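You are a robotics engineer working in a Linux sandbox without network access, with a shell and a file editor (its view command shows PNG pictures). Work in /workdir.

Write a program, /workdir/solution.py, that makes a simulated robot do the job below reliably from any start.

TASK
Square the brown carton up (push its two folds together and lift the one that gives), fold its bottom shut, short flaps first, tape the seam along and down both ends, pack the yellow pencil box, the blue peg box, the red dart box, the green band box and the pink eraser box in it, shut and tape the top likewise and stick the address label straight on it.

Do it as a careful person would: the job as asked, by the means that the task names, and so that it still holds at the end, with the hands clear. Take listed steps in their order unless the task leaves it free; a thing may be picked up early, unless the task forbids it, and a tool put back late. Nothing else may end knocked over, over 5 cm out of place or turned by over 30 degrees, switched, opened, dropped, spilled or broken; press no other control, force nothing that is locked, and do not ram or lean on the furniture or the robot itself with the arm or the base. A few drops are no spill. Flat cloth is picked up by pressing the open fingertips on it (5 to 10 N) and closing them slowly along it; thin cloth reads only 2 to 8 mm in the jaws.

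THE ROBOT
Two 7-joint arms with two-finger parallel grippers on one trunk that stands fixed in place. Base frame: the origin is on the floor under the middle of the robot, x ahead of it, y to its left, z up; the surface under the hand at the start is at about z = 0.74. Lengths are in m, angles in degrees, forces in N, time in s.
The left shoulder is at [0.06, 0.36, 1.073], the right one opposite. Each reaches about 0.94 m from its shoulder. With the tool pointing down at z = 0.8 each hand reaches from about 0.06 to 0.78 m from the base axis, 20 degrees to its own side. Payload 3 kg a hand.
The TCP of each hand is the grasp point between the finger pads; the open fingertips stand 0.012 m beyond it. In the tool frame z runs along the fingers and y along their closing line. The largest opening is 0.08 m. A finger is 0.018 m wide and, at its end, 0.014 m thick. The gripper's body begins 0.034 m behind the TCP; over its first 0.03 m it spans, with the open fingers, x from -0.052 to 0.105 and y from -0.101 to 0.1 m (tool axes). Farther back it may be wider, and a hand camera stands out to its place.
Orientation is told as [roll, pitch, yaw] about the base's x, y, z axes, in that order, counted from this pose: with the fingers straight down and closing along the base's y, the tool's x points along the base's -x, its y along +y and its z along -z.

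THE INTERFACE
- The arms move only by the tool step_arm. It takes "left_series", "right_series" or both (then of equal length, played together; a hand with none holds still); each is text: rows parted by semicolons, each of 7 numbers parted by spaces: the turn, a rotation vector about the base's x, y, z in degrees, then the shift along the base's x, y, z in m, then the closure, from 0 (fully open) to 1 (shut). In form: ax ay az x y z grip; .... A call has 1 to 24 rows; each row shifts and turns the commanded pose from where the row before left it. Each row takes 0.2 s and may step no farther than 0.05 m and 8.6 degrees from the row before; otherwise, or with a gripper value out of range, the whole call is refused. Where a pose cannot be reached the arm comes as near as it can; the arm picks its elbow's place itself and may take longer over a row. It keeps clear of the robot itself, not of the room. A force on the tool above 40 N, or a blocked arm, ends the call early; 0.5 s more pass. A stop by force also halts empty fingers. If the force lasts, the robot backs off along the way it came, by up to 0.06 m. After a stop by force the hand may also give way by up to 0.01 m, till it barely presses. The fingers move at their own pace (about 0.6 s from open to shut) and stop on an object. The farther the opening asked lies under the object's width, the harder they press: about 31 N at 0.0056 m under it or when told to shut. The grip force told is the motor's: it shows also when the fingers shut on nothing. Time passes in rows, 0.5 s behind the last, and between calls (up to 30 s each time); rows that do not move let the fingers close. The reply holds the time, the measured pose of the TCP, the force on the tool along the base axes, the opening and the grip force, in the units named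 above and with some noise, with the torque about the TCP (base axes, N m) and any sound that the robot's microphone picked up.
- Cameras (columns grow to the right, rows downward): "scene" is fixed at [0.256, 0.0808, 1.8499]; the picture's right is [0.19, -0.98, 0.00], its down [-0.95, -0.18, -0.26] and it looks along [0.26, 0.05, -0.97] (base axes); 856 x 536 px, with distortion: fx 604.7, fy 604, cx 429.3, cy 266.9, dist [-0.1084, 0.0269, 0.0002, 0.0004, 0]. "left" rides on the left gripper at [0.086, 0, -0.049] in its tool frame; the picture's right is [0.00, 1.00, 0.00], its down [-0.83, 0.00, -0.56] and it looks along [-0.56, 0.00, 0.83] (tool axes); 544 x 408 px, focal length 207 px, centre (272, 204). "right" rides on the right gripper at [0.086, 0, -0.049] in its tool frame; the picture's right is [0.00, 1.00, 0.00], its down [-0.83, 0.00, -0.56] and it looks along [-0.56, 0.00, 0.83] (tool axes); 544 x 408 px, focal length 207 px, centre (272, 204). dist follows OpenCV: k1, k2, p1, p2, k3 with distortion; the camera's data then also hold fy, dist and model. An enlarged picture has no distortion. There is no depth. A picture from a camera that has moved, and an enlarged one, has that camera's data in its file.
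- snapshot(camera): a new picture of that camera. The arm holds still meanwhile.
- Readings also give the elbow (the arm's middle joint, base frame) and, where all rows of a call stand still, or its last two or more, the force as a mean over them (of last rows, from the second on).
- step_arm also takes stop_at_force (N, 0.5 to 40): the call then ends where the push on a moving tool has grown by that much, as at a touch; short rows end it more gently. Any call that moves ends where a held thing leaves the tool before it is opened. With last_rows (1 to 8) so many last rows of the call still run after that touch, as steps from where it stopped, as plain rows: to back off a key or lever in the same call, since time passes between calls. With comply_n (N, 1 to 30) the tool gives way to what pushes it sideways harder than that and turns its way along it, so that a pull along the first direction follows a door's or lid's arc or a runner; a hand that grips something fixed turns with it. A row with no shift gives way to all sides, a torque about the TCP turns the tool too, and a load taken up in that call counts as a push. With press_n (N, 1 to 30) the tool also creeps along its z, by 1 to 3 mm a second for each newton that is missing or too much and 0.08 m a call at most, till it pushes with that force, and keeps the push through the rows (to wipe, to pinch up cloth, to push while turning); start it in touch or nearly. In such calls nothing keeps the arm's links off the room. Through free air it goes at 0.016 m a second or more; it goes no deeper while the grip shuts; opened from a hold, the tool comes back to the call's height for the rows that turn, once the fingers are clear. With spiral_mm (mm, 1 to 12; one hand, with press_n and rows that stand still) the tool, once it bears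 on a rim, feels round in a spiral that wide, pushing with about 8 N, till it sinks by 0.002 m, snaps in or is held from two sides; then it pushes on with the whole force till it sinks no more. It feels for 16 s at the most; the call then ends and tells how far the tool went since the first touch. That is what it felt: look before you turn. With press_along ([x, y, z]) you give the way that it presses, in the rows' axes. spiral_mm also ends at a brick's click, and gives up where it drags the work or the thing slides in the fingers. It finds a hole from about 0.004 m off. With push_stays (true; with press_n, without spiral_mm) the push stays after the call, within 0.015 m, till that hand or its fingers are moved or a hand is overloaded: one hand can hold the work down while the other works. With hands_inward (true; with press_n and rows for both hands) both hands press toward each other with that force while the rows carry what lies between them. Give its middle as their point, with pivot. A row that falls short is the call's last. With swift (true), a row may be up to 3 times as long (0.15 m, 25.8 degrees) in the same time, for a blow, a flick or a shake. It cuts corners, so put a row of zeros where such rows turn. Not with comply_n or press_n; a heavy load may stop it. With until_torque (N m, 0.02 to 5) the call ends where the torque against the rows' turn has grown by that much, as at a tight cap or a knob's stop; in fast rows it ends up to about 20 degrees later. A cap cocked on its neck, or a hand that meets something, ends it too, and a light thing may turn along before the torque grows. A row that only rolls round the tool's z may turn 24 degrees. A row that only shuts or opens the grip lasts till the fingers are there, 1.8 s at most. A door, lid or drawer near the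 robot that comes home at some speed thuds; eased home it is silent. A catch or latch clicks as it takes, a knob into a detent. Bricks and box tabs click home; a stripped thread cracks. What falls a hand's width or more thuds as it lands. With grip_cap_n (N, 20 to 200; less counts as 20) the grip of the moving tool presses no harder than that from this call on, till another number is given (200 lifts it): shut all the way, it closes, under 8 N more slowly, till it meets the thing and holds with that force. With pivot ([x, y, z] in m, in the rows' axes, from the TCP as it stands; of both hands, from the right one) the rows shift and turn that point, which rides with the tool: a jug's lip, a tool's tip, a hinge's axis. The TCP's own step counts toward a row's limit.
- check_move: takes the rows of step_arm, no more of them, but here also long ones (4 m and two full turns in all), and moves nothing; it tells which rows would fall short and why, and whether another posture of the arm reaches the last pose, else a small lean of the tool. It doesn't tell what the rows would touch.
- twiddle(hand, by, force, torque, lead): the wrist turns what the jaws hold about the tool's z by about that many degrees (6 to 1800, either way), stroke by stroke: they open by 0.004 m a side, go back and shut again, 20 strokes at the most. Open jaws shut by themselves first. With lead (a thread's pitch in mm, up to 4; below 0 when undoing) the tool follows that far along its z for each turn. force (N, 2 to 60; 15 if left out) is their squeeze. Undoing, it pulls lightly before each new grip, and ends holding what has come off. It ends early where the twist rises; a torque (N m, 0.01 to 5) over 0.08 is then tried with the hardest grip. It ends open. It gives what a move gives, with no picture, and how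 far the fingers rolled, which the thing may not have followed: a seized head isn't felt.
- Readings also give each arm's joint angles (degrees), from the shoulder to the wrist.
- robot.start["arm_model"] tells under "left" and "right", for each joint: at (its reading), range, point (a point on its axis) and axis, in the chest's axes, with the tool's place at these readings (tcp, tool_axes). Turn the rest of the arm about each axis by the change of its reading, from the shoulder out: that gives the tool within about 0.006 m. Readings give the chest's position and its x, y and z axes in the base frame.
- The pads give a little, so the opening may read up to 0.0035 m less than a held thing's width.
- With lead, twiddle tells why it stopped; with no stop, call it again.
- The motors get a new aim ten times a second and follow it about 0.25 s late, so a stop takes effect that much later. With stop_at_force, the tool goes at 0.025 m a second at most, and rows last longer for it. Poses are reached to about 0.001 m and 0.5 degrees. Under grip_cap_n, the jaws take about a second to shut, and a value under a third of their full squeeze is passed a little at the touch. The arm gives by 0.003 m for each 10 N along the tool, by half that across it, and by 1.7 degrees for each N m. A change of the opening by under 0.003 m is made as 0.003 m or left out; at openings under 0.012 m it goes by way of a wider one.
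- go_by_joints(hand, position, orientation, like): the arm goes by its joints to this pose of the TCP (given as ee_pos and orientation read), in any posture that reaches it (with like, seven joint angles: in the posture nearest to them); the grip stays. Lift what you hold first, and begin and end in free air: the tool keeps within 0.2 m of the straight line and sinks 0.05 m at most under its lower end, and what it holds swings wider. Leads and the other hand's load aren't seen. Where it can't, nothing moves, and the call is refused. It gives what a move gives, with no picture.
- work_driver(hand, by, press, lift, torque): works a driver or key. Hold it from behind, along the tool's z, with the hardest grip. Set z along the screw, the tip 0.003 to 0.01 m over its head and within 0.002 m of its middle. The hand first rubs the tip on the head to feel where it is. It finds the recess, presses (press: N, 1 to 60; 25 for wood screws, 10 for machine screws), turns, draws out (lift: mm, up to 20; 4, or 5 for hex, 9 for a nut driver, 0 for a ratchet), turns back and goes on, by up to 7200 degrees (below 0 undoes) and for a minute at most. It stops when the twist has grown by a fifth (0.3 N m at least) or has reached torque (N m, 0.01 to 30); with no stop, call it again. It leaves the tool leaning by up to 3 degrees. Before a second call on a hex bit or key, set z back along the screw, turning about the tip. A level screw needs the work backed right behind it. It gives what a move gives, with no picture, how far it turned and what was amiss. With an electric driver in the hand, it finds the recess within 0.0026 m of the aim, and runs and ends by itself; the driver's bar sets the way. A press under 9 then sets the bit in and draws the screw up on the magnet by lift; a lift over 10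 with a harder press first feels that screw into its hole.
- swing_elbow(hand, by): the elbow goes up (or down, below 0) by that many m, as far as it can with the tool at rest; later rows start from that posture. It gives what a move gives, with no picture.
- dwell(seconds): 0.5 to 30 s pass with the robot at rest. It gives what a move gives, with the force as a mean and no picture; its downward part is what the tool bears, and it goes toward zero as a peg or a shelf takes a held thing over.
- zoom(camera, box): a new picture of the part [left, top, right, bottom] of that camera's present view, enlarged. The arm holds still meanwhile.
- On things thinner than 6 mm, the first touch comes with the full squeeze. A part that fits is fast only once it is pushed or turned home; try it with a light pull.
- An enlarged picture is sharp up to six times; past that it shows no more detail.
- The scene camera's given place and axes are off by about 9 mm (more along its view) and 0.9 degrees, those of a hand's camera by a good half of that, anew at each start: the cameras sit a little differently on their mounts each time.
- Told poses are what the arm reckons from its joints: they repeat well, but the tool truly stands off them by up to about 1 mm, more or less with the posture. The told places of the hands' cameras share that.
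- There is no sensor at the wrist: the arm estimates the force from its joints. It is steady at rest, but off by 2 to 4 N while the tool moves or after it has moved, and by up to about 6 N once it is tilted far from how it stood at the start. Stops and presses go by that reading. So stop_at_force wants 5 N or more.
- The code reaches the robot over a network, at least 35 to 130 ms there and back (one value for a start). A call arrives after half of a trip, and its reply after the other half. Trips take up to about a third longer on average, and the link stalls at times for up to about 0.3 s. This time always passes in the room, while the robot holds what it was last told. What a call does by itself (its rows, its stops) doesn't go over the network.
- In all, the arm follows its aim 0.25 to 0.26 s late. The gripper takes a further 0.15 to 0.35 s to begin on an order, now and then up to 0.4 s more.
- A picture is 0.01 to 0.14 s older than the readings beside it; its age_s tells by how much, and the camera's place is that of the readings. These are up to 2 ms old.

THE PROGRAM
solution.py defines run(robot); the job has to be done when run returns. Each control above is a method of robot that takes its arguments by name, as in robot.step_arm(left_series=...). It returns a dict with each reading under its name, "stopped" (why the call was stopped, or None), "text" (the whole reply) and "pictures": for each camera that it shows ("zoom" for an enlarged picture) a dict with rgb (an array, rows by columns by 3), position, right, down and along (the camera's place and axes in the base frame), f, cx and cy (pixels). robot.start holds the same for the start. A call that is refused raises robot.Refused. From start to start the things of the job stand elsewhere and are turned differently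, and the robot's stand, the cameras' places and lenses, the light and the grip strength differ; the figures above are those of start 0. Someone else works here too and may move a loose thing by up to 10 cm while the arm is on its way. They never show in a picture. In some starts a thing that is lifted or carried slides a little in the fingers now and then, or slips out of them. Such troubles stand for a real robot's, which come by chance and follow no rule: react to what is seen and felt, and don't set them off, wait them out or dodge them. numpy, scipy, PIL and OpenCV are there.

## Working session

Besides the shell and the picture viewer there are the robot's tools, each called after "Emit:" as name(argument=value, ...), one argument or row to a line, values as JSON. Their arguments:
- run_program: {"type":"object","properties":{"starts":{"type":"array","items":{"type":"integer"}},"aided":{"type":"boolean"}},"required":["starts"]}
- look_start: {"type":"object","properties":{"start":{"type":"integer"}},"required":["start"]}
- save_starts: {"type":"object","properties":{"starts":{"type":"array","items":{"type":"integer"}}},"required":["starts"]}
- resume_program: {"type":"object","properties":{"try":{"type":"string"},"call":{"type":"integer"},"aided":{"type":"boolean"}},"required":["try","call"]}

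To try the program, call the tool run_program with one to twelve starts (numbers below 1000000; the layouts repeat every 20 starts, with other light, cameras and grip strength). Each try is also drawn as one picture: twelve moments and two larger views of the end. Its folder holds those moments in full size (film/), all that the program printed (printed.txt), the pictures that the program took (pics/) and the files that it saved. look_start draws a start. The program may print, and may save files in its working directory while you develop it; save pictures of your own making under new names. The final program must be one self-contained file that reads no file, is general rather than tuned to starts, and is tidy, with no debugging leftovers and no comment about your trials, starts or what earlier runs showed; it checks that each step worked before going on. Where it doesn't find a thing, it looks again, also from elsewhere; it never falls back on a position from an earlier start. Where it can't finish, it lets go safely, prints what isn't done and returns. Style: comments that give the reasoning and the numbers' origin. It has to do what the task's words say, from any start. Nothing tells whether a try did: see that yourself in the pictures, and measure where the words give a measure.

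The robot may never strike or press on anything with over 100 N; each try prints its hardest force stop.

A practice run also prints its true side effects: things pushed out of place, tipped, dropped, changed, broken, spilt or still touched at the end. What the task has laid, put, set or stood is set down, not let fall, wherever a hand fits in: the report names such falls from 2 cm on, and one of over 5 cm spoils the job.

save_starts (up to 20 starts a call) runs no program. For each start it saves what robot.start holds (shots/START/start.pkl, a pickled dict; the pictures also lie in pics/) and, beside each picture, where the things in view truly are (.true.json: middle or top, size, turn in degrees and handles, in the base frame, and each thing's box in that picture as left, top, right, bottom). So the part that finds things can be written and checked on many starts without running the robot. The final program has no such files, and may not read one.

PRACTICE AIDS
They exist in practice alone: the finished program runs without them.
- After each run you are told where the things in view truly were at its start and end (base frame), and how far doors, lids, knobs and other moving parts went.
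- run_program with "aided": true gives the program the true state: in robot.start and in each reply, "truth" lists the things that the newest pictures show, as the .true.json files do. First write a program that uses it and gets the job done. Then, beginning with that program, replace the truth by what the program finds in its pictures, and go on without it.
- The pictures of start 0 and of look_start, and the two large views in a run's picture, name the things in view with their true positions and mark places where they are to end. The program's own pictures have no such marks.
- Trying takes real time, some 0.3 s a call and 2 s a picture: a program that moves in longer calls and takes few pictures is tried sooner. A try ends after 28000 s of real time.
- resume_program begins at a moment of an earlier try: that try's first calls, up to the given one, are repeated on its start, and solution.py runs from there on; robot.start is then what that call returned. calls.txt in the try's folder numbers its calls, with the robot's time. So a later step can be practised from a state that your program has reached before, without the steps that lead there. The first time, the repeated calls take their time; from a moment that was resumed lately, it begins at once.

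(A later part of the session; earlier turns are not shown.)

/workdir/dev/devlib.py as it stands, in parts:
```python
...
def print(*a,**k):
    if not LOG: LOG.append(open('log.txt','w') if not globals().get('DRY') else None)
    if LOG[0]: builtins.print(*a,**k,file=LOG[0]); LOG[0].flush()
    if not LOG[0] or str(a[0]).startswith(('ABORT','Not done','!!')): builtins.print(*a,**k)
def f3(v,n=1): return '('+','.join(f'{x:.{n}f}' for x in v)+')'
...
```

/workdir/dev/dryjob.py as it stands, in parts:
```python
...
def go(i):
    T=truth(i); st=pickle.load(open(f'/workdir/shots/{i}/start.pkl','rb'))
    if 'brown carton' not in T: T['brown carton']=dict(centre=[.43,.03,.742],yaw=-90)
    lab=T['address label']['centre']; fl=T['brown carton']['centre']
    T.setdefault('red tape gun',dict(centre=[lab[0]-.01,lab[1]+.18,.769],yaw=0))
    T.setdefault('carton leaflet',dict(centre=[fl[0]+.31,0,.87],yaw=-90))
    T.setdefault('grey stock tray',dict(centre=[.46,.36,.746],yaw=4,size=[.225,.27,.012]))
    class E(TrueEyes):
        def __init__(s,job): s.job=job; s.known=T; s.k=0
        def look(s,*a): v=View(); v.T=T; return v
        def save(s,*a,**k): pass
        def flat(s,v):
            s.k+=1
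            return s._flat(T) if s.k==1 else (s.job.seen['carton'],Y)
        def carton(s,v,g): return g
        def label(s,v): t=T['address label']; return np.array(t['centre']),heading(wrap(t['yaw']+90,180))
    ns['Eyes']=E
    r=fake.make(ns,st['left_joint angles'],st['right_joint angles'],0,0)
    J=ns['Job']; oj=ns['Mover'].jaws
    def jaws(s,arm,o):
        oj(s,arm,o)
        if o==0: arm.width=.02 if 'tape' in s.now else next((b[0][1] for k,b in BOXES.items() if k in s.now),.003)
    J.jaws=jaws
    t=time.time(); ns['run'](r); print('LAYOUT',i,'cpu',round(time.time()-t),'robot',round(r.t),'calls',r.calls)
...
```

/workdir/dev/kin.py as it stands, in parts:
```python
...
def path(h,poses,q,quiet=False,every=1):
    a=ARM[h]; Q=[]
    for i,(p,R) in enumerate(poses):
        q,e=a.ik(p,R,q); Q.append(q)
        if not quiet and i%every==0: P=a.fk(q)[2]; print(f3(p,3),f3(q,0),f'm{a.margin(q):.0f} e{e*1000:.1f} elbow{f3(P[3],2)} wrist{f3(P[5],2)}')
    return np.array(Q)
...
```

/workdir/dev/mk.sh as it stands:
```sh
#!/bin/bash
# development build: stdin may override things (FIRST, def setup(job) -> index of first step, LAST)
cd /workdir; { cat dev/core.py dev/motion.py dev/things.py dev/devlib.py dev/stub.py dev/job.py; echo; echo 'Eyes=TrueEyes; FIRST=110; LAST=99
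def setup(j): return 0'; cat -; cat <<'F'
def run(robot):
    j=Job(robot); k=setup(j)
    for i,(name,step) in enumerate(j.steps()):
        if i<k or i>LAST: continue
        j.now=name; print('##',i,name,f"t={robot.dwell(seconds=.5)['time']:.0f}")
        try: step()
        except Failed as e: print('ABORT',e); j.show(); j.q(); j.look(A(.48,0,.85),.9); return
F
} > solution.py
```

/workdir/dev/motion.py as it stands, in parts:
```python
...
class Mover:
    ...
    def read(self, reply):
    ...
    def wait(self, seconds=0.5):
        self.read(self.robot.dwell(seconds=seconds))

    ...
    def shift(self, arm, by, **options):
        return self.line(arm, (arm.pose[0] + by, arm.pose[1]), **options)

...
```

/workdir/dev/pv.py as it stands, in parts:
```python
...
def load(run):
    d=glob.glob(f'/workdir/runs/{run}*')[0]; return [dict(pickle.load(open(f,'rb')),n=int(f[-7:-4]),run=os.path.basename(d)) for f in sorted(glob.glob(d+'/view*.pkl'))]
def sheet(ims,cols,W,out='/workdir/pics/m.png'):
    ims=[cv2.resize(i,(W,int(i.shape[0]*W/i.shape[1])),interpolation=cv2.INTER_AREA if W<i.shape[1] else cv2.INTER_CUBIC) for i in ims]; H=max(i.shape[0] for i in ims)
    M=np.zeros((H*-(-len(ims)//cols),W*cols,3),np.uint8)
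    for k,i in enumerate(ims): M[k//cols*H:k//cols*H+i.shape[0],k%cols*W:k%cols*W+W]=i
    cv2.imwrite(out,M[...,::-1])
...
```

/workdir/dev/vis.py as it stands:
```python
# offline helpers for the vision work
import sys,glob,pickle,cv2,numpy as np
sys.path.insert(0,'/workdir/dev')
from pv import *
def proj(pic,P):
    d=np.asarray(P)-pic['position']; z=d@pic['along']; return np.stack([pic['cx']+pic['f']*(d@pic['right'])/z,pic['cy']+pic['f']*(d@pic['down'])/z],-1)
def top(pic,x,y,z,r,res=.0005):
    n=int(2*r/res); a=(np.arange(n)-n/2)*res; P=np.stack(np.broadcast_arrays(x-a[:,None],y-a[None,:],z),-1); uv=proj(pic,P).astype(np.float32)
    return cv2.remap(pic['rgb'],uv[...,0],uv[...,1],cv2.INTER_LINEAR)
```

```bash
cd /workdir; ls runs/073_start11/pics | tail -4; python3 - <<'E'
import sys; sys.path.insert(0,'/workdir/dev')
from vis import *
import pickle
fs=sorted(glob.glob('runs/073_start11/pics/*.png'))[-1:]+sorted(glob.glob('runs/073_start11/film/*'))[-3:]
print(fs)
sheet([cv2.imread(f)[...,::-1] for f in fs],2,760)
for k in (10,0,2): print(k,[(v['n'],v['step'][:6],v['truth']['red dart box']['centre'][1]) for v in load(f'073_start{k}') if 'red dart box' in v['truth']][:30:2])
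E
```

```text
136_zoom.json
136_zoom.png
174_zoom.json
174_zoom.png
['runs/073_start11/pics/174_zoom.png', 'runs/073_start11/film/09_164s.png', 'runs/073_start11/film/10_187s.png', 'runs/073_start11/film/11_218s.png']
10 [(1, 'look r', 0.47), (3, 'look r', 0.47), (5, 'look r', 0.47), (7, 'square', 0.47), (9, 'square', 0.47), (11, 'fold t', 0.47), (13, 'fold t', 0.47), (15, 'tape t', 0.47), (17, 'tape t', 0.47), (19, 'tape t', 0.47), (21, 'turn t', 0.47), (23, 'pack t', 0.483), (25, 'pack t', 0.483)]
0 [(1, 'look r', 0.398), (3, 'look r', 0.398), (5, 'look r', 0.398), (7, 'square', 0.398), (9, 'square', 0.398), (11, 'square', 0.398), (13, 'fold t', 0.398), (15, 'fold t', 0.398), (17, 'tape t', 0.398), (19, 'tape t', 0.398), (21, 'tape t', 0.398), (23, 'turn t', 0.398), (25, 'pack t', 0.388), (27, 'pack t', 0.388), (29, 'pack t', 0.053)]
2 [(1, 'look r', 0.534), (3, 'look r', 0.534), (5, 'look r', 0.534), (7, 'square', 0.534), (9, 'square', 0.534), (11, 'fold t', 0.534), (13, 'fold t', 0.534), (15, 'tape t', 0.534), (17, 'tape t', 0.534), (19, 'tape t', 0.534), (21, 'turn t', 0.534), (23, 'pack t', 0.538), (25, 'pack t', 0.538), (27, 'pack t', 0.053), (29, 'pack t', 0.053)]
```

View /workdir/pics/m.png

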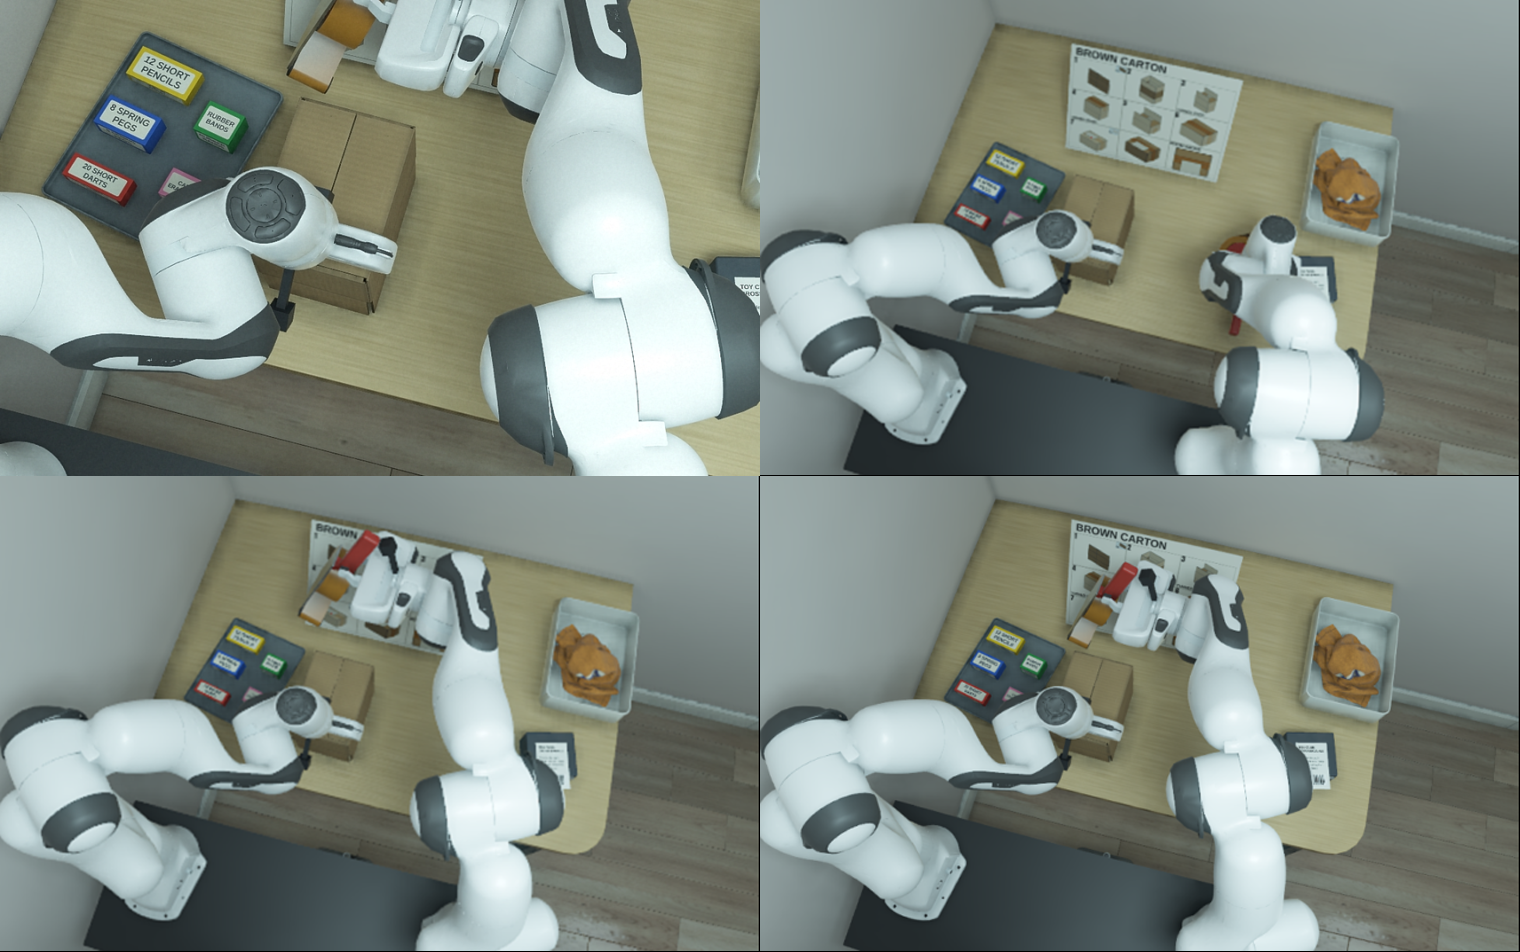

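```bash
cd /workdir
awk '$2>160 && $2<190' runs/073_start11/calls.txt | tr '\n' ';'
```

```text
98 162.8 s go_by_joints;99 162.8 s zoom;100 164.3 s go_by_joints;101 165.4 s step_arm;102 166.8 s step_arm;103 167.8 s dwell;104 168.8 s step_arm;105 169.9 s step_arm;106 170.9 s dwell;107 172.1 s step_arm;108 172.9 s step_arm;109 174.2 s go_by_joints;110 174.2 s zoom;111 175.7 s go_by_joints;112 177.1 s step_arm;113 179.0 s step_arm;114 180.0 s dwell;115 182.5 s step_arm;116 187.1 s go_by_joints;117 188.7 s step_arm;118 189.8 s dwell;
```

```bash
cd /workdir; dev/mk.sh <<'E'
def setup(j):
    r=j.right
    def rep(tag):
        q=j.read(j.robot.snapshot(camera='right')); T={t['name']:t for t in q.get('truth',[])}; g=T.get('red tape gun')
        builtins.print(tag,'grip',q['right_gripper_force'],q['left_gripper_force'],'w',r.width,'F',f3(r.force),'M',f3(r.measured[1].T@r.moment,2),g and (f3(r.measured[1].T@(g['centre']-r.measured[0])*1e3),g['tilt']))
    rep('grasp')
    for k in range(5): j.shift(r,Z*.01*(k+1),step=.015); rep('lift')
    j.wait(3); rep('wait')
    j.shift(r,Z*.1); rep('fast')
    j.shift(r,-Z*.1); j.shift(r,Z*.1); rep('fast')
    return 99
E
```

```text
(no output)
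```

Emit:
resume_program(
  try="073_start11",
  call=114,
  aided=true,
)

```text
start 11: the program crashed; ended at 181 s after 2 calls; force stops 0; side effects: kit carton back bottom is still touched; kit carton front bottom is still touched; kit gun is still touched; picture: runs/074_start11/film.png
truly, at the start (base frame, m): brown carton middle [0.445, 0.065, 0.742], turned -50.0 degrees; yellow pencil box middle [0.645, 0.355, 0.754], turned -102.0 degrees; brown carton inside top [0.415, 0.039, 0.813], turned -50.0 degrees; blue peg box middle [0.562, 0.376, 0.76], turned -102.0 degrees; red dart box middle [0.479, 0.391, 0.755], turned -102.0 degrees; green band box middle [0.588, 0.256, 0.761], turned -102.0 degrees; pink eraser box middle [0.49, 0.277, 0.757], turned -102.0 degrees; address label middle [0.484, -0.485, 0.815], turned -77.0 degrees; brown carton back wall middle [0.536, -0.042, 0.751], turned to 178.0 degrees (shut 90.0, open 0.0); brown carton back bottom flap middle [0.474, -0.094, 0.751], turned to 0.0 degrees (shut 90.0, open 0.0); brown carton back top flap middle [0.598, 0.011, 0.751], turned to 0.0 degrees (shut 90.0, open 0.0); red tape gun middle [0.493, -0.31, 0.769], turned -1.0 degrees; brown carton front bottom flap middle [0.384, 0.012, 0.742], turned to 0.0 degrees (shut 90.0, open 0.0); carton leaflet middle [0.831, 0.004, 0.873], turned -90.0 degrees; brown carton left wall middle [0.426, 0.088, 0.748], turned to 2.0 degrees (shut 90.0, open 0.0); grey stock tray middle [0.552, 0.327, 0.746], turned -102.0 degrees
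truly, at the end (base frame, m): brown carton middle [0.498, 0.133, 0.856], turned 178.0 degrees; yellow pencil box middle [0.645, 0.355, 0.754], turned -102.0 degrees; brown carton inside top [0.496, 0.061, 0.896], turned 178.0 degrees; blue peg box middle [0.562, 0.376, 0.76], turned -102.0 degrees; red dart box middle [0.479, 0.391, 0.755], turned -102.0 degrees; green band box middle [0.588, 0.256, 0.761], turned -102.0 degrees; pink eraser box middle [0.49, 0.277, 0.757], turned -102.0 degrees; address label middle [0.484, -0.485, 0.815], turned -77.0 degrees; brown carton right bottom flap middle [0.429, 0.064, 0.898], turned to 90.0 degrees (shut 90.0, open 0.0); brown carton right wall middle [0.393, 0.065, 0.856], turned to 89.6 degrees (shut 90.0, open 0.0); red tape gun middle [0.493, -0.295, 0.769], turned -1.0 degrees; brown carton back bottom flap middle [0.493, 0.025, 0.902], turned to 90.3 degrees (shut 90.0, open 0.0); brown carton front bottom flap middle [0.497, 0.097, 0.902], turned to 90.3 degrees (shut 90.0, open 0.0); brown carton back wall middle [0.492, -0.011, 0.856], turned to 90.4 degrees (shut 90.0, open 0.0); brown carton right top flap middle [0.394, 0.065, 0.779], turned to 0.6 degrees (shut 90.0, open 0.0); brown carton left bottom flap middle [0.561, 0.059, 0.898], turned to 90.0 degrees (shut 90.0, open 0.0)
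truly, parts that move: brown carton back wall turns from 90 (shut) to 0 (open) degrees: 178 at the start, 45 to 178 on the way, 90.4 at the end; brown carton back bottom flap turns from 90 (shut) to 0 (open) degrees: 0 at the start, -0.7 to 90.3 on the way, 90.3 at the end; brown carton back top flap turns from 90 (shut) to 0 (open) degrees: 0 at the start, -0.1 to 1.2 on the way, 0.2 at the end; brown carton front bottom flap turns from 90 (shut) to 0 (open) degrees: 0 at the start, -1.2 to 90.3 on the way, 90.3 at the end; brown carton left wall turns from 90 (shut) to 0 (open) degrees: 2 at the start, 2 to 135 on the way, 89.7 at the end; brown carton left bottom flap turns from 90 (shut) to 0 (open) degrees: 0 at the start, 0 to 109.2 on the way, 90 at the end; brown carton left top flap turns from 90 (shut) to 0 (open) degrees: 0 at the start, 0 to 0 on the way, 0 at the end; brown carton front top flap turns from 90 (shut) to 0 (open) degrees: 0 at the start, 0 to 2.6 on the way, 1.6 at the end
Traceback (most recent call last):
  File "solution.py", line 1211, in run
    j=Job(robot); k=setup(j)
                    ~~~~~^^^
  File "solution.py", line 1204, in setup
    rep('grasp')
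    ~~~^^^^^^^^^
  File "solution.py", line 1202, in rep
    q=j.read(j.robot.snapshot(camera='right')); T={t['name']:t for t in q.get('truth',[])}; g=T.get('red tape gun')
  File "solution.py", line 211, in read
    turn = Rotation.from_euler("xyz", reply[arm.name + "_orientation"], degrees=True)
                                      ~~~~~^^^^^^^^^^^^^^^^^^^^^^^^^^^
KeyError: 'left_orientation'
```

```bash
cd /workdir; ls; wc -l dev/*.py; cat dev/core.py dev/motion.py
```

```text
dev
pics
runs
shots
show_true.py
solution.py
start0
   58 dev/col.py
  180 dev/core.py
   65 dev/devlib.py
    3 dev/dry.py
   29 dev/dryjob.py
   27 dev/fake.py
  611 dev/job.py
   45 dev/keep.py
   75 dev/kin.py
    6 dev/lay.py
   23 dev/mont.py
  191 dev/motion.py
   17 dev/pv.py
    6 dev/rect.py
   88 dev/st1.py
   49 dev/st2.py
   78 dev/stub.py
   70 dev/things.py
    9 dev/vis.py
  119 dev/xlib.py
 1749 total
import math

import cv2
import numpy as np
from scipy.optimize import least_squares
from scipy.spatial.transform import Rotation

# ---------------------------------------------------------------- geometry

X, Y, Z = np.eye(3)
DOWN = np.diag([-1.0, 1.0, -1.0])  # tool axes at roll = pitch = yaw = 0
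TABLE = 0.74


def vec(*values):
    return np.array(values, float)


def unit(v):
    return np.asarray(v, float) / np.linalg.norm(v)


def sin(degrees):
    return np.sin(np.radians(degrees))


def cos(degrees):
    return np.cos(np.radians(degrees))


def heading(degrees):
    return vec(cos(degrees), sin(degrees), 0)


def wrap(degrees, period=360):
    return (degrees + period / 2) % period - period / 2


def rot(axis, degrees):
    return Rotation.from_rotvec(unit(axis) * np.radians(degrees)).as_matrix()


def turn_between(a, b):
    """Rotation vector (degrees, base axes) that takes the axes a to the axes b."""
    return Rotation.from_matrix(b @ np.swapaxes(a, -1, -2)).as_rotvec(degrees=True)


def tool_axes(z, x):
    """Tool axes with the fingers along z and the camera on the side of x."""
    z = unit(z)
    x = unit(x - z * (x @ z))
    return np.c_[x, np.cross(z, x), z]


def grid(xs, ys, zs):
    return np.array([(x, y, z) for x in xs for y in ys for z in zs], float)


def split(start, goal, step, turn):
    """Poses after start up to goal, in equal steps of at most step m and turn degrees."""
    w = turn_between(start[1], goal[1])
    n = max(1, math.ceil(max(np.linalg.norm(goal[0] - start[0]) / step, np.linalg.norm(w) / turn) - 1e-6))
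    return n, lambda f: (start[0] + (goal[0] - start[0]) * f,
                         Rotation.from_rotvec(w * f, degrees=True).as_matrix() @ start[1])


class Failed(Exception):
    """A step did not work; the text says what was seen or felt."""


class NoWay(Failed):
    """No clear way leads to a pose; nothing has moved."""


# ---------------------------------------------------------------- arm model
# step_arm keeps the arms off each other but not off the room, and the room's wall runs
# close by the left shoulder. So the program carries a model of the arms and chooses, before
# each stretch of work, a posture from which that stretch stays clear of everything.

# Link lengths and ranges are those of robot.start["arm_model"] with all joints turned to zero.
JOINT_LOW = vec(-164, -99, -164, 6, -164, -33, -209)
JOINT_HIGH = vec(164, 99, 164, 174, 164, 179, 119)
UPPER_ARM, FOREARM, WRIST = vec(0.0825, 0, 0.316), vec(-0.0825, 0, 0.384), vec(-0.088, 0, 0.207)

# Balls (x, y, z, radius) that fill the right arm's outline, link by link; the left arm is its
# mirror image. Each list is told from the joint that carries it, the last from the TCP.
LINK_BALLS = [np.array(balls) for balls in (
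    [(0, 0.06, 0, 0.062), (0, -0.06, 0, 0.062), (0, 0, -0.1, 0.062)],
    [(0, 0, 0.1, 0.062), (0, 0, 0.16, 0.06), (0, 0, 0.22, 0.06)],
    [(0, 0.068, 0, 0.056), (0, 0, 0, 0.056), (0, -0.068, 0, 0.056), (-0.05, 0, -0.04, 0.055)],
    [(-0.05, 0, 0.04, 0.055), (-0.0825, 0, 0.1, 0.06), (-0.0825, 0, 0.16, 0.06)],
    [(0, 0.04, -0.18, 0.05), (0, 0.075, -0.13, 0.035), (0, 0.09, -0.08, 0.033), (0, 0.075, 0, 0.055)],
    [(0, 0, 0, 0.052), (-0.045, 0, 0, 0.05), (-0.088, 0, -0.035, 0.048), (-0.088, 0, 0.01, 0.048)],
    [(0, y, z, 0.024) for y in (-0.08, -0.04, 0, 0.04, 0.08) for z in (-0.056, -0.085)]
    + [(0.092, 0, -0.066, 0.026), (-0.04, 0, -0.063, 0.02), (0, 0, -0.125, 0.046), (0, 0, -0.16, 0.046),
       (0, 0, -0.005, 0.017)])]
SHOULDER_BALLS = 6  # so many of them make up the shoulder and the upper arm,
ARM_BALLS = 21  # and so many the arm without its hand


def about(axis, degrees):
    """Stack of rotations about the y (1) or z (2) axis."""
    c, s = cos(degrees), sin(degrees)
    m = np.zeros(np.shape(c) + (3, 3))
    i, j = (axis + 1) % 3, (axis + 2) % 3
    m[..., axis, axis], m[..., i, i], m[..., j, j], m[..., j, i], m[..., i, j] = 1, c, c, s, -s
    return m


def joint_margin(q):
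    return np.minimum(q - JOINT_LOW, JOINT_HIGH - q).min(-1)


class Arm:
    """One arm: its model, the pose it was last told and what it carries."""

    def __init__(self, name, chest):
        self.name = name
        self.sign = 1 if name == "right" else -1
        self.shoulder = chest + vec(0.06, -0.36 * self.sign, 0)
        self.load = np.zeros((0, 4))  # balls round what the hand holds, in tool axes
        self.pose = self.grip = self.joints = self.measured = self.force = self.moment = self.width = None

    def links(self, q):
        """Origin and axes of each link, for any stack of postures."""
        axes, R = [], np.eye(3)
        for i in range(7):
            R = R @ (about(1, q[..., i]) if i % 2 else about(2, self.sign * q[..., i]))
            axes.append(R)
        shoulder = self.shoulder + np.zeros(q.shape[:-1] + (3,))
        elbow = shoulder + axes[2] @ UPPER_ARM
        wrist = elbow + axes[3] @ FOREARM
        return [shoulder, shoulder, elbow, elbow, wrist, wrist, wrist + axes[5] @ WRIST], axes

    def balls(self, q):
        """Centres and radii of the balls round the arm and its load."""
        sets = [b * vec(1, self.sign, 1, 1) for b in LINK_BALLS]
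        sets[-1] = np.r_[sets[-1], self.load]
        centres = [o[..., None, :] + b[:, :3] @ np.swapaxes(R, -1, -2) for o, R, b in zip(*self.links(q), sets)]
        return np.concatenate(centres, -2), np.concatenate(sets)[:, 3]

    def postures(self, pose):
        """All postures that reach a pose, in closed form, for every second degree of the last joint."""
        q7 = np.arange(JOINT_LOW[6], JOINT_HIGH[6], 2.0)
        hand = pose[1] @ about(2, -self.sign * q7)
        reach = pose[0] - self.shoulder - hand @ WRIST
        upper, fore = np.linalg.norm(UPPER_ARM), np.linalg.norm(FOREARM)
        with np.errstate(invalid="ignore"):  # out of reach gives NaN, which the last line drops
            q4 = np.degrees(np.arccos(((reach ** 2).sum(1) - upper ** 2 - fore ** 2) / (2 * upper * fore))
                            + np.arcsin(UPPER_ARM[0] / upper) - np.arcsin(FOREARM[0] / fore))
            a, b = about(1, -q4) @ UPPER_ARM + FOREARM, np.einsum("nji,nj->ni", hand, reach)
            roll = np.degrees(np.arcsin(-b[:, 1] / a[:, 0]))
            found = []
            for q5 in (roll, 180 - roll):
                q6 = np.degrees(np.arctan2(a[:, 0] * cos(q5), a[:, 2]) - np.arctan2(b[:, 0], b[:, 2]))
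                m = hand @ np.swapaxes(about(1, q4) @ about(2, q5) @ about(1, q6), 1, 2)
                for k in (1, -1):
                    q1, q2, q3 = np.degrees([np.arctan2(k * m[:, 1, 2], k * m[:, 0, 2]), k * np.arccos(m[:, 2, 2]),
                                             np.arctan2(k * m[:, 2, 1], -k * m[:, 2, 0])])
                    found.append(np.c_[wrap(np.c_[self.sign * q1, q2, self.sign * q3, q4, self.sign * q5, q6]), q7])
            found = np.concatenate(found)
            return found[joint_margin(found) > 0]

    def follow(self, q, poses):
        """Postures along a path of rows, which the arm follows with the least turning of its joints."""
        path = [q]
        for start, goal in zip(poses, poses[1:]):
            n, at = split(start, goal, 0.04, 8)
            for k in range(1, n + 1):
                p, R = at(k / n)
                for _ in range(2):
                    origins, axes = self.links(q)
                    spin = np.stack([A[..., 1] if i % 2 else self.sign * A[..., 2] for i, A in enumerate(axes)], -2)
                    lever = origins[6][..., None, :] - np.stack(origins[:1] * 3 + origins[3:], -2)
                    J = np.concatenate([np.cross(spin, lever), spin], -1)
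                    error = np.concatenate([p - origins[6], np.radians(turn_between(axes[6], R))], -1)
                    gain = np.linalg.solve(np.swapaxes(J, -1, -2) @ J + 1e-5 * np.eye(6), error[..., None])
                    q = q + np.degrees(J @ gain)[..., 0]
                path.append(q)
        return np.stack(path, -2)


# ---------------------------------------------------------------- moving


def gap(a, b):
    """Least distance between two sets of balls, for each posture of the first."""
    apart = np.linalg.norm(a[0][..., :, None, :] - b[0], axis=-1)
    return (apart - a[1][:, None] - b[1]).min((-1, -2))


class Mover:
    """The robot's controls in terms of poses (TCP, tool axes), with the checks that they lack."""

    def __init__(self, robot):
        self.robot = robot
        reading = robot.dwell(seconds=0.5)
        self.left, self.right = (Arm(name, np.array(reading["chest position"])) for name in ("left", "right"))
        self.arms = (self.left, self.right)
        self.sounds = []
        self.wall = 0.51  # y of the room's wall: just beside the left shoulder till it has been seen
        self.leaflet = 0.62  # x of the leaflet's foot, likewise at its nearest
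        self.blocks = {}  # things that stand in the way, as (lowest corner, highest corner)
        self.read(reading)
        for arm in self.arms:
            arm.pose = arm.measured
            arm.grip = 1.0 if reading[arm.name + "_gripper_force"] > 5 else float(np.clip(1 - arm.width / 0.08, 0, 1))

    def read(self, reply):
        for arm in self.arms:
            turn = Rotation.from_euler("xyz", reply[arm.name + "_orientation"], degrees=True)
            arm.measured = (np.array(reply[arm.name + "_ee_pos"]), turn.as_matrix() @ DOWN)
            arm.joints = np.array(reply[arm.name + "_joint angles"])
            arm.force = np.array(reply[arm.name + "_ft_force"])
            arm.moment = np.array(reply[arm.name + "_moment"])
            arm.width = reply[arm.name + "_width"]
        for line in reply["text"].split("\n"):
            if line.startswith("heard"):
                self.sounds += line.split(":", 1)[1].replace(",", " ").split()
        return reply

    def other(self, arm):
        return self.right if arm is self.left else self.left

    def wait(self, seconds=0.5):
        self.read(self.robot.dwell(seconds=seconds))

    def rows(self, ways, step=0.045, turn=8.0, **options):
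        """Take one hand, or both in step, through poses (TCP, axes[, closure]); tell if a touch ended it."""
        ways = {arm: [way] if isinstance(way, tuple) else way for arm, way in ways.items()}
        lines = {arm: [] for arm in ways}
        for i in range(len(next(iter(ways.values())))):
            legs = {arm: split(lines[arm][-1] if i else arm.pose, way[i], step, turn) for arm, way in ways.items()}
            n = max(leg[0] for leg in legs.values())
            for arm, way in ways.items():
                grip = way[i][2] if len(way[i]) > 2 else lines[arm][-1][2] if i else arm.grip
                lines[arm] += [(*legs[arm][1](k / n), grip) for k in range(1, n + 1)]
        self.audit(lines)  # DEV
        for first in range(0, len(next(iter(lines.values()))), 24):
            series = {}
            for arm, line in lines.items():
                text = []
                for p, R, arm.grip in line[first:first + 24]:
                    text.append(" ".join(f"{v:.6f}" for v in (*turn_between(arm.pose[1], R), *(p - arm.pose[0]), arm.grip)))
                    arm.pose = (p, R)
                series[arm.name + "_series"] = "; ".join(text)
            stopped = self.read(self.robot.step_arm(**series, **options))["stopped"]
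            if stopped or "press_n" in options:
                for arm in lines:
                    arm.pose = arm.measured
            if stopped:
                if "stop_at_force" in options and "blocked" not in stopped:
                    return True
                raise Failed("the arm was stopped: " + stopped)
        return False

    def line(self, arm, poses, **options):
        return self.rows({arm: poses}, **options)

    def shift(self, arm, by, **options):
        return self.line(arm, (arm.pose[0] + by, arm.pose[1]), **options)

    def jaws(self, arm, opening):
        """Set the opening (m) and wait for the fingers."""
        self.line(arm, (*arm.pose, 1 - opening / 0.08))
        self.wait()

    def off_leaflet(self, points):
        """Distance from the leaflet, a sheet of 0.297 m that leans back by 27 degrees."""
        x, z = points[..., 0], points[..., 2] - TABLE
        return np.maximum(cos(27) * (self.leaflet - x) + sin(27) * z, z - 0.297 * cos(27))

    def room(self, arm, q, in_transit, against=None):
        """Clearance of postures, 1 being ample and 0 a touch or a joint at its end.

        At work the hand is meant to be near things, so then only the arm is kept off them.
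        against gives postures of the other arm, where it will not stay as it is.
        """
        centres, radii = arm.balls(q)
        x, y, z = np.moveaxis(centres, -1, 0)
        free = self.off_leaflet(centres)
        free = np.minimum(free, z - TABLE - 0.08)  # the label feeder is the tallest of the low things
        free = np.minimum(free, x + 0.2)  # what stands behind the robot is never seen
        for low, high in self.blocks.values():
            free = np.minimum(free, np.linalg.norm(np.clip(centres, low, high) - centres, axis=-1))
        free = (free - radii)[..., :None if in_transit else ARM_BALLS].min(-1)
        own = np.linalg.norm(centres[..., ARM_BALLS - 4:, None, :] - centres[..., None, :SHOULDER_BALLS, :], axis=-1)
        own = (own - radii[ARM_BALLS - 4:, None] - radii[:SHOULDER_BALLS]).min((-1, -2))
        other = self.other(arm)
        apart = np.min([gap((centres, radii), other.balls(p)) for p in ([other.joints] if against is None else against)], 0)
        # Nearer than about 0.02 m to itself the robot swings an elbow away, on the left into the wall.
        return np.stack([joint_margin(q) / 20, (self.wall - (y + radii).max(-1)) / 0.025, free / 0.03,
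                         (own - 0.015) / 0.04, (apart - 0.02) / 0.04])

    def is_clear(self, arm, postures):
        """Whether the straight way in joint space through postures is free. Its ends may lie near things."""
        if min(map(joint_margin, postures[1:])) < 2:
            return False
        way = np.concatenate([np.linspace(a, b, 4 + int(np.abs(b - a).max() / 5)) for a, b in zip(postures, postures[1:])])
        tcp = arm.links(way)[0][6]
        gone = np.r_[0, np.cumsum(np.linalg.norm(np.diff(tcp, axis=0), axis=1))]
        room = self.room(arm, way, True)[1:]
        needed = np.minimum(0.4, np.minimum(room[:, :1] + gone / 0.15, room[:, -1:] + (gone[-1] - gone) / 0.15))
        return (room > needed - 0.1).all() and tcp[:, 2].min() > min(tcp[0, 2], tcp[-1, 2]) - 0.03

    def choose(self, arm, poses, against=None):
        """Postures for the first pose, ranked by the clearance on the rows through the others."""
        q = arm.postures(poses[0])
        q = q[(np.abs(q[:, 0]) < 100) & (np.abs(q[:, 2]) < 130)]  # upper arm neither behind the back nor wrung
        if not len(q):
            return q, q[:, 0]
        q = q[::max(1, len(q) // 70)]
        path = arm.follow(q, poses)
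        keep = np.unique(np.linspace(0, path.shape[1] - 1, 12).round().astype(int))
        clear = np.minimum(self.room(arm, path[:, keep], False, against).min((0, 2)), joint_margin(path).min(1) / 20)
        # A joint that whirls on a short row tells of a singular posture, where the model can't be trusted.
        clear = np.minimum(clear, (32 - np.abs(np.diff(path, axis=1)).max((1, 2), initial=0)) / 16)
        order = np.argsort(np.abs(q - arm.joints).sum(1) / 2000 + np.abs(q[:, 2]) / 300 - np.minimum(clear, 1))
        return q[order], clear[order]

    def reach(self, arm, poses, against=None):
        """Go through free air to the first pose, in a posture that suits the rows through the others."""
        poses = [poses] if isinstance(poses, tuple) else poses
        options, clear = self.choose(arm, poses, against)
        goals = options[clear > max(0, clear.max(initial=0) - 0.35)][:6]
        self.plan_note(arm, options, clear, poses, against)  # DEV
        for _ in range(3):
            ways = self.ways(arm, goals, poses[0])
            way = next((w for w in ways if self.is_clear(arm, [arm.joints] + w)), None)
            if way is None:
                break
            try:
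                for q in way:
                    self.swing(arm, q)
                return
            except self.robot.Refused as refusal:
                print("  !refused", refusal, np.round(arm.joints), np.round(q))  # DEV
                goals = goals[np.abs(goals - way[-1]).max(1) > 10]
        raise NoWay(f"the {arm.name} arm finds no clear way to {np.round(poses[0][0], 2)}")

    def swing(self, arm, goal):
        """Go straight in joint space, in pieces so nearly straight for the tool that go_by_joints keeps to them."""
        start = arm.joints
        tcp = arm.links(start + (goal - start) * np.linspace(0, 1, 9)[:, None])[0][6]
        if np.linalg.norm(tcp - np.linspace(tcp[0], tcp[-1], 9), axis=1).max() > 0.12 or \
                tcp[:, 2].min() < min(tcp[0, 2], tcp[-1, 2]) - 0.03 or np.abs(goal - start).max() > 150:
            self.swing(arm, (start + goal) / 2)
            return self.swing(arm, goal)
        origins, axes = arm.links(goal)
        angles = Rotation.from_matrix(axes[6] @ DOWN).as_euler("xyz", degrees=True)
        reply = self.read(self.robot.go_by_joints(
            hand=arm.name, position=origins[6].tolist(), orientation=angles.tolist(), like=goal.tolist()))
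        arm.pose = (origins[6], axes[6])
        self.way_note(arm, goal)  # DEV
        if reply["stopped"]:
            arm.pose = arm.measured
            raise Failed("the arm was stopped: " + reply["stopped"])

    def ways(self, arm, goals, pose):
        """Ways to the goal postures: straight first, then over higher poses, then by wider and wider detours."""
        yield from ([q] for q in goals)
        for rise in (0.06, 0.12, 0.2):
            above_start = arm.follow(arm.joints, [arm.pose, (arm.pose[0] + rise * Z, arm.pose[1])])[-1]
            for q in goals:
                above_goal = arm.follow(q, [pose, (pose[0] + rise * Z, pose[1])])[-1]
                yield from ([above_goal, q], [above_start, q], [above_start, above_goal, q])
        chance = np.random.default_rng(0)
        for spread in np.linspace(8, 50, 120):
            for q in goals[:3]:
                ends = [arm.follow(p, [at, (at[0] + 0.05 * Z, at[1])])[-1] for p, at in ((arm.joints, arm.pose), (q, pose))]
                yield [ends[0], np.mean(ends, 0) + chance.normal(0, spread, 7), ends[1], q]
```

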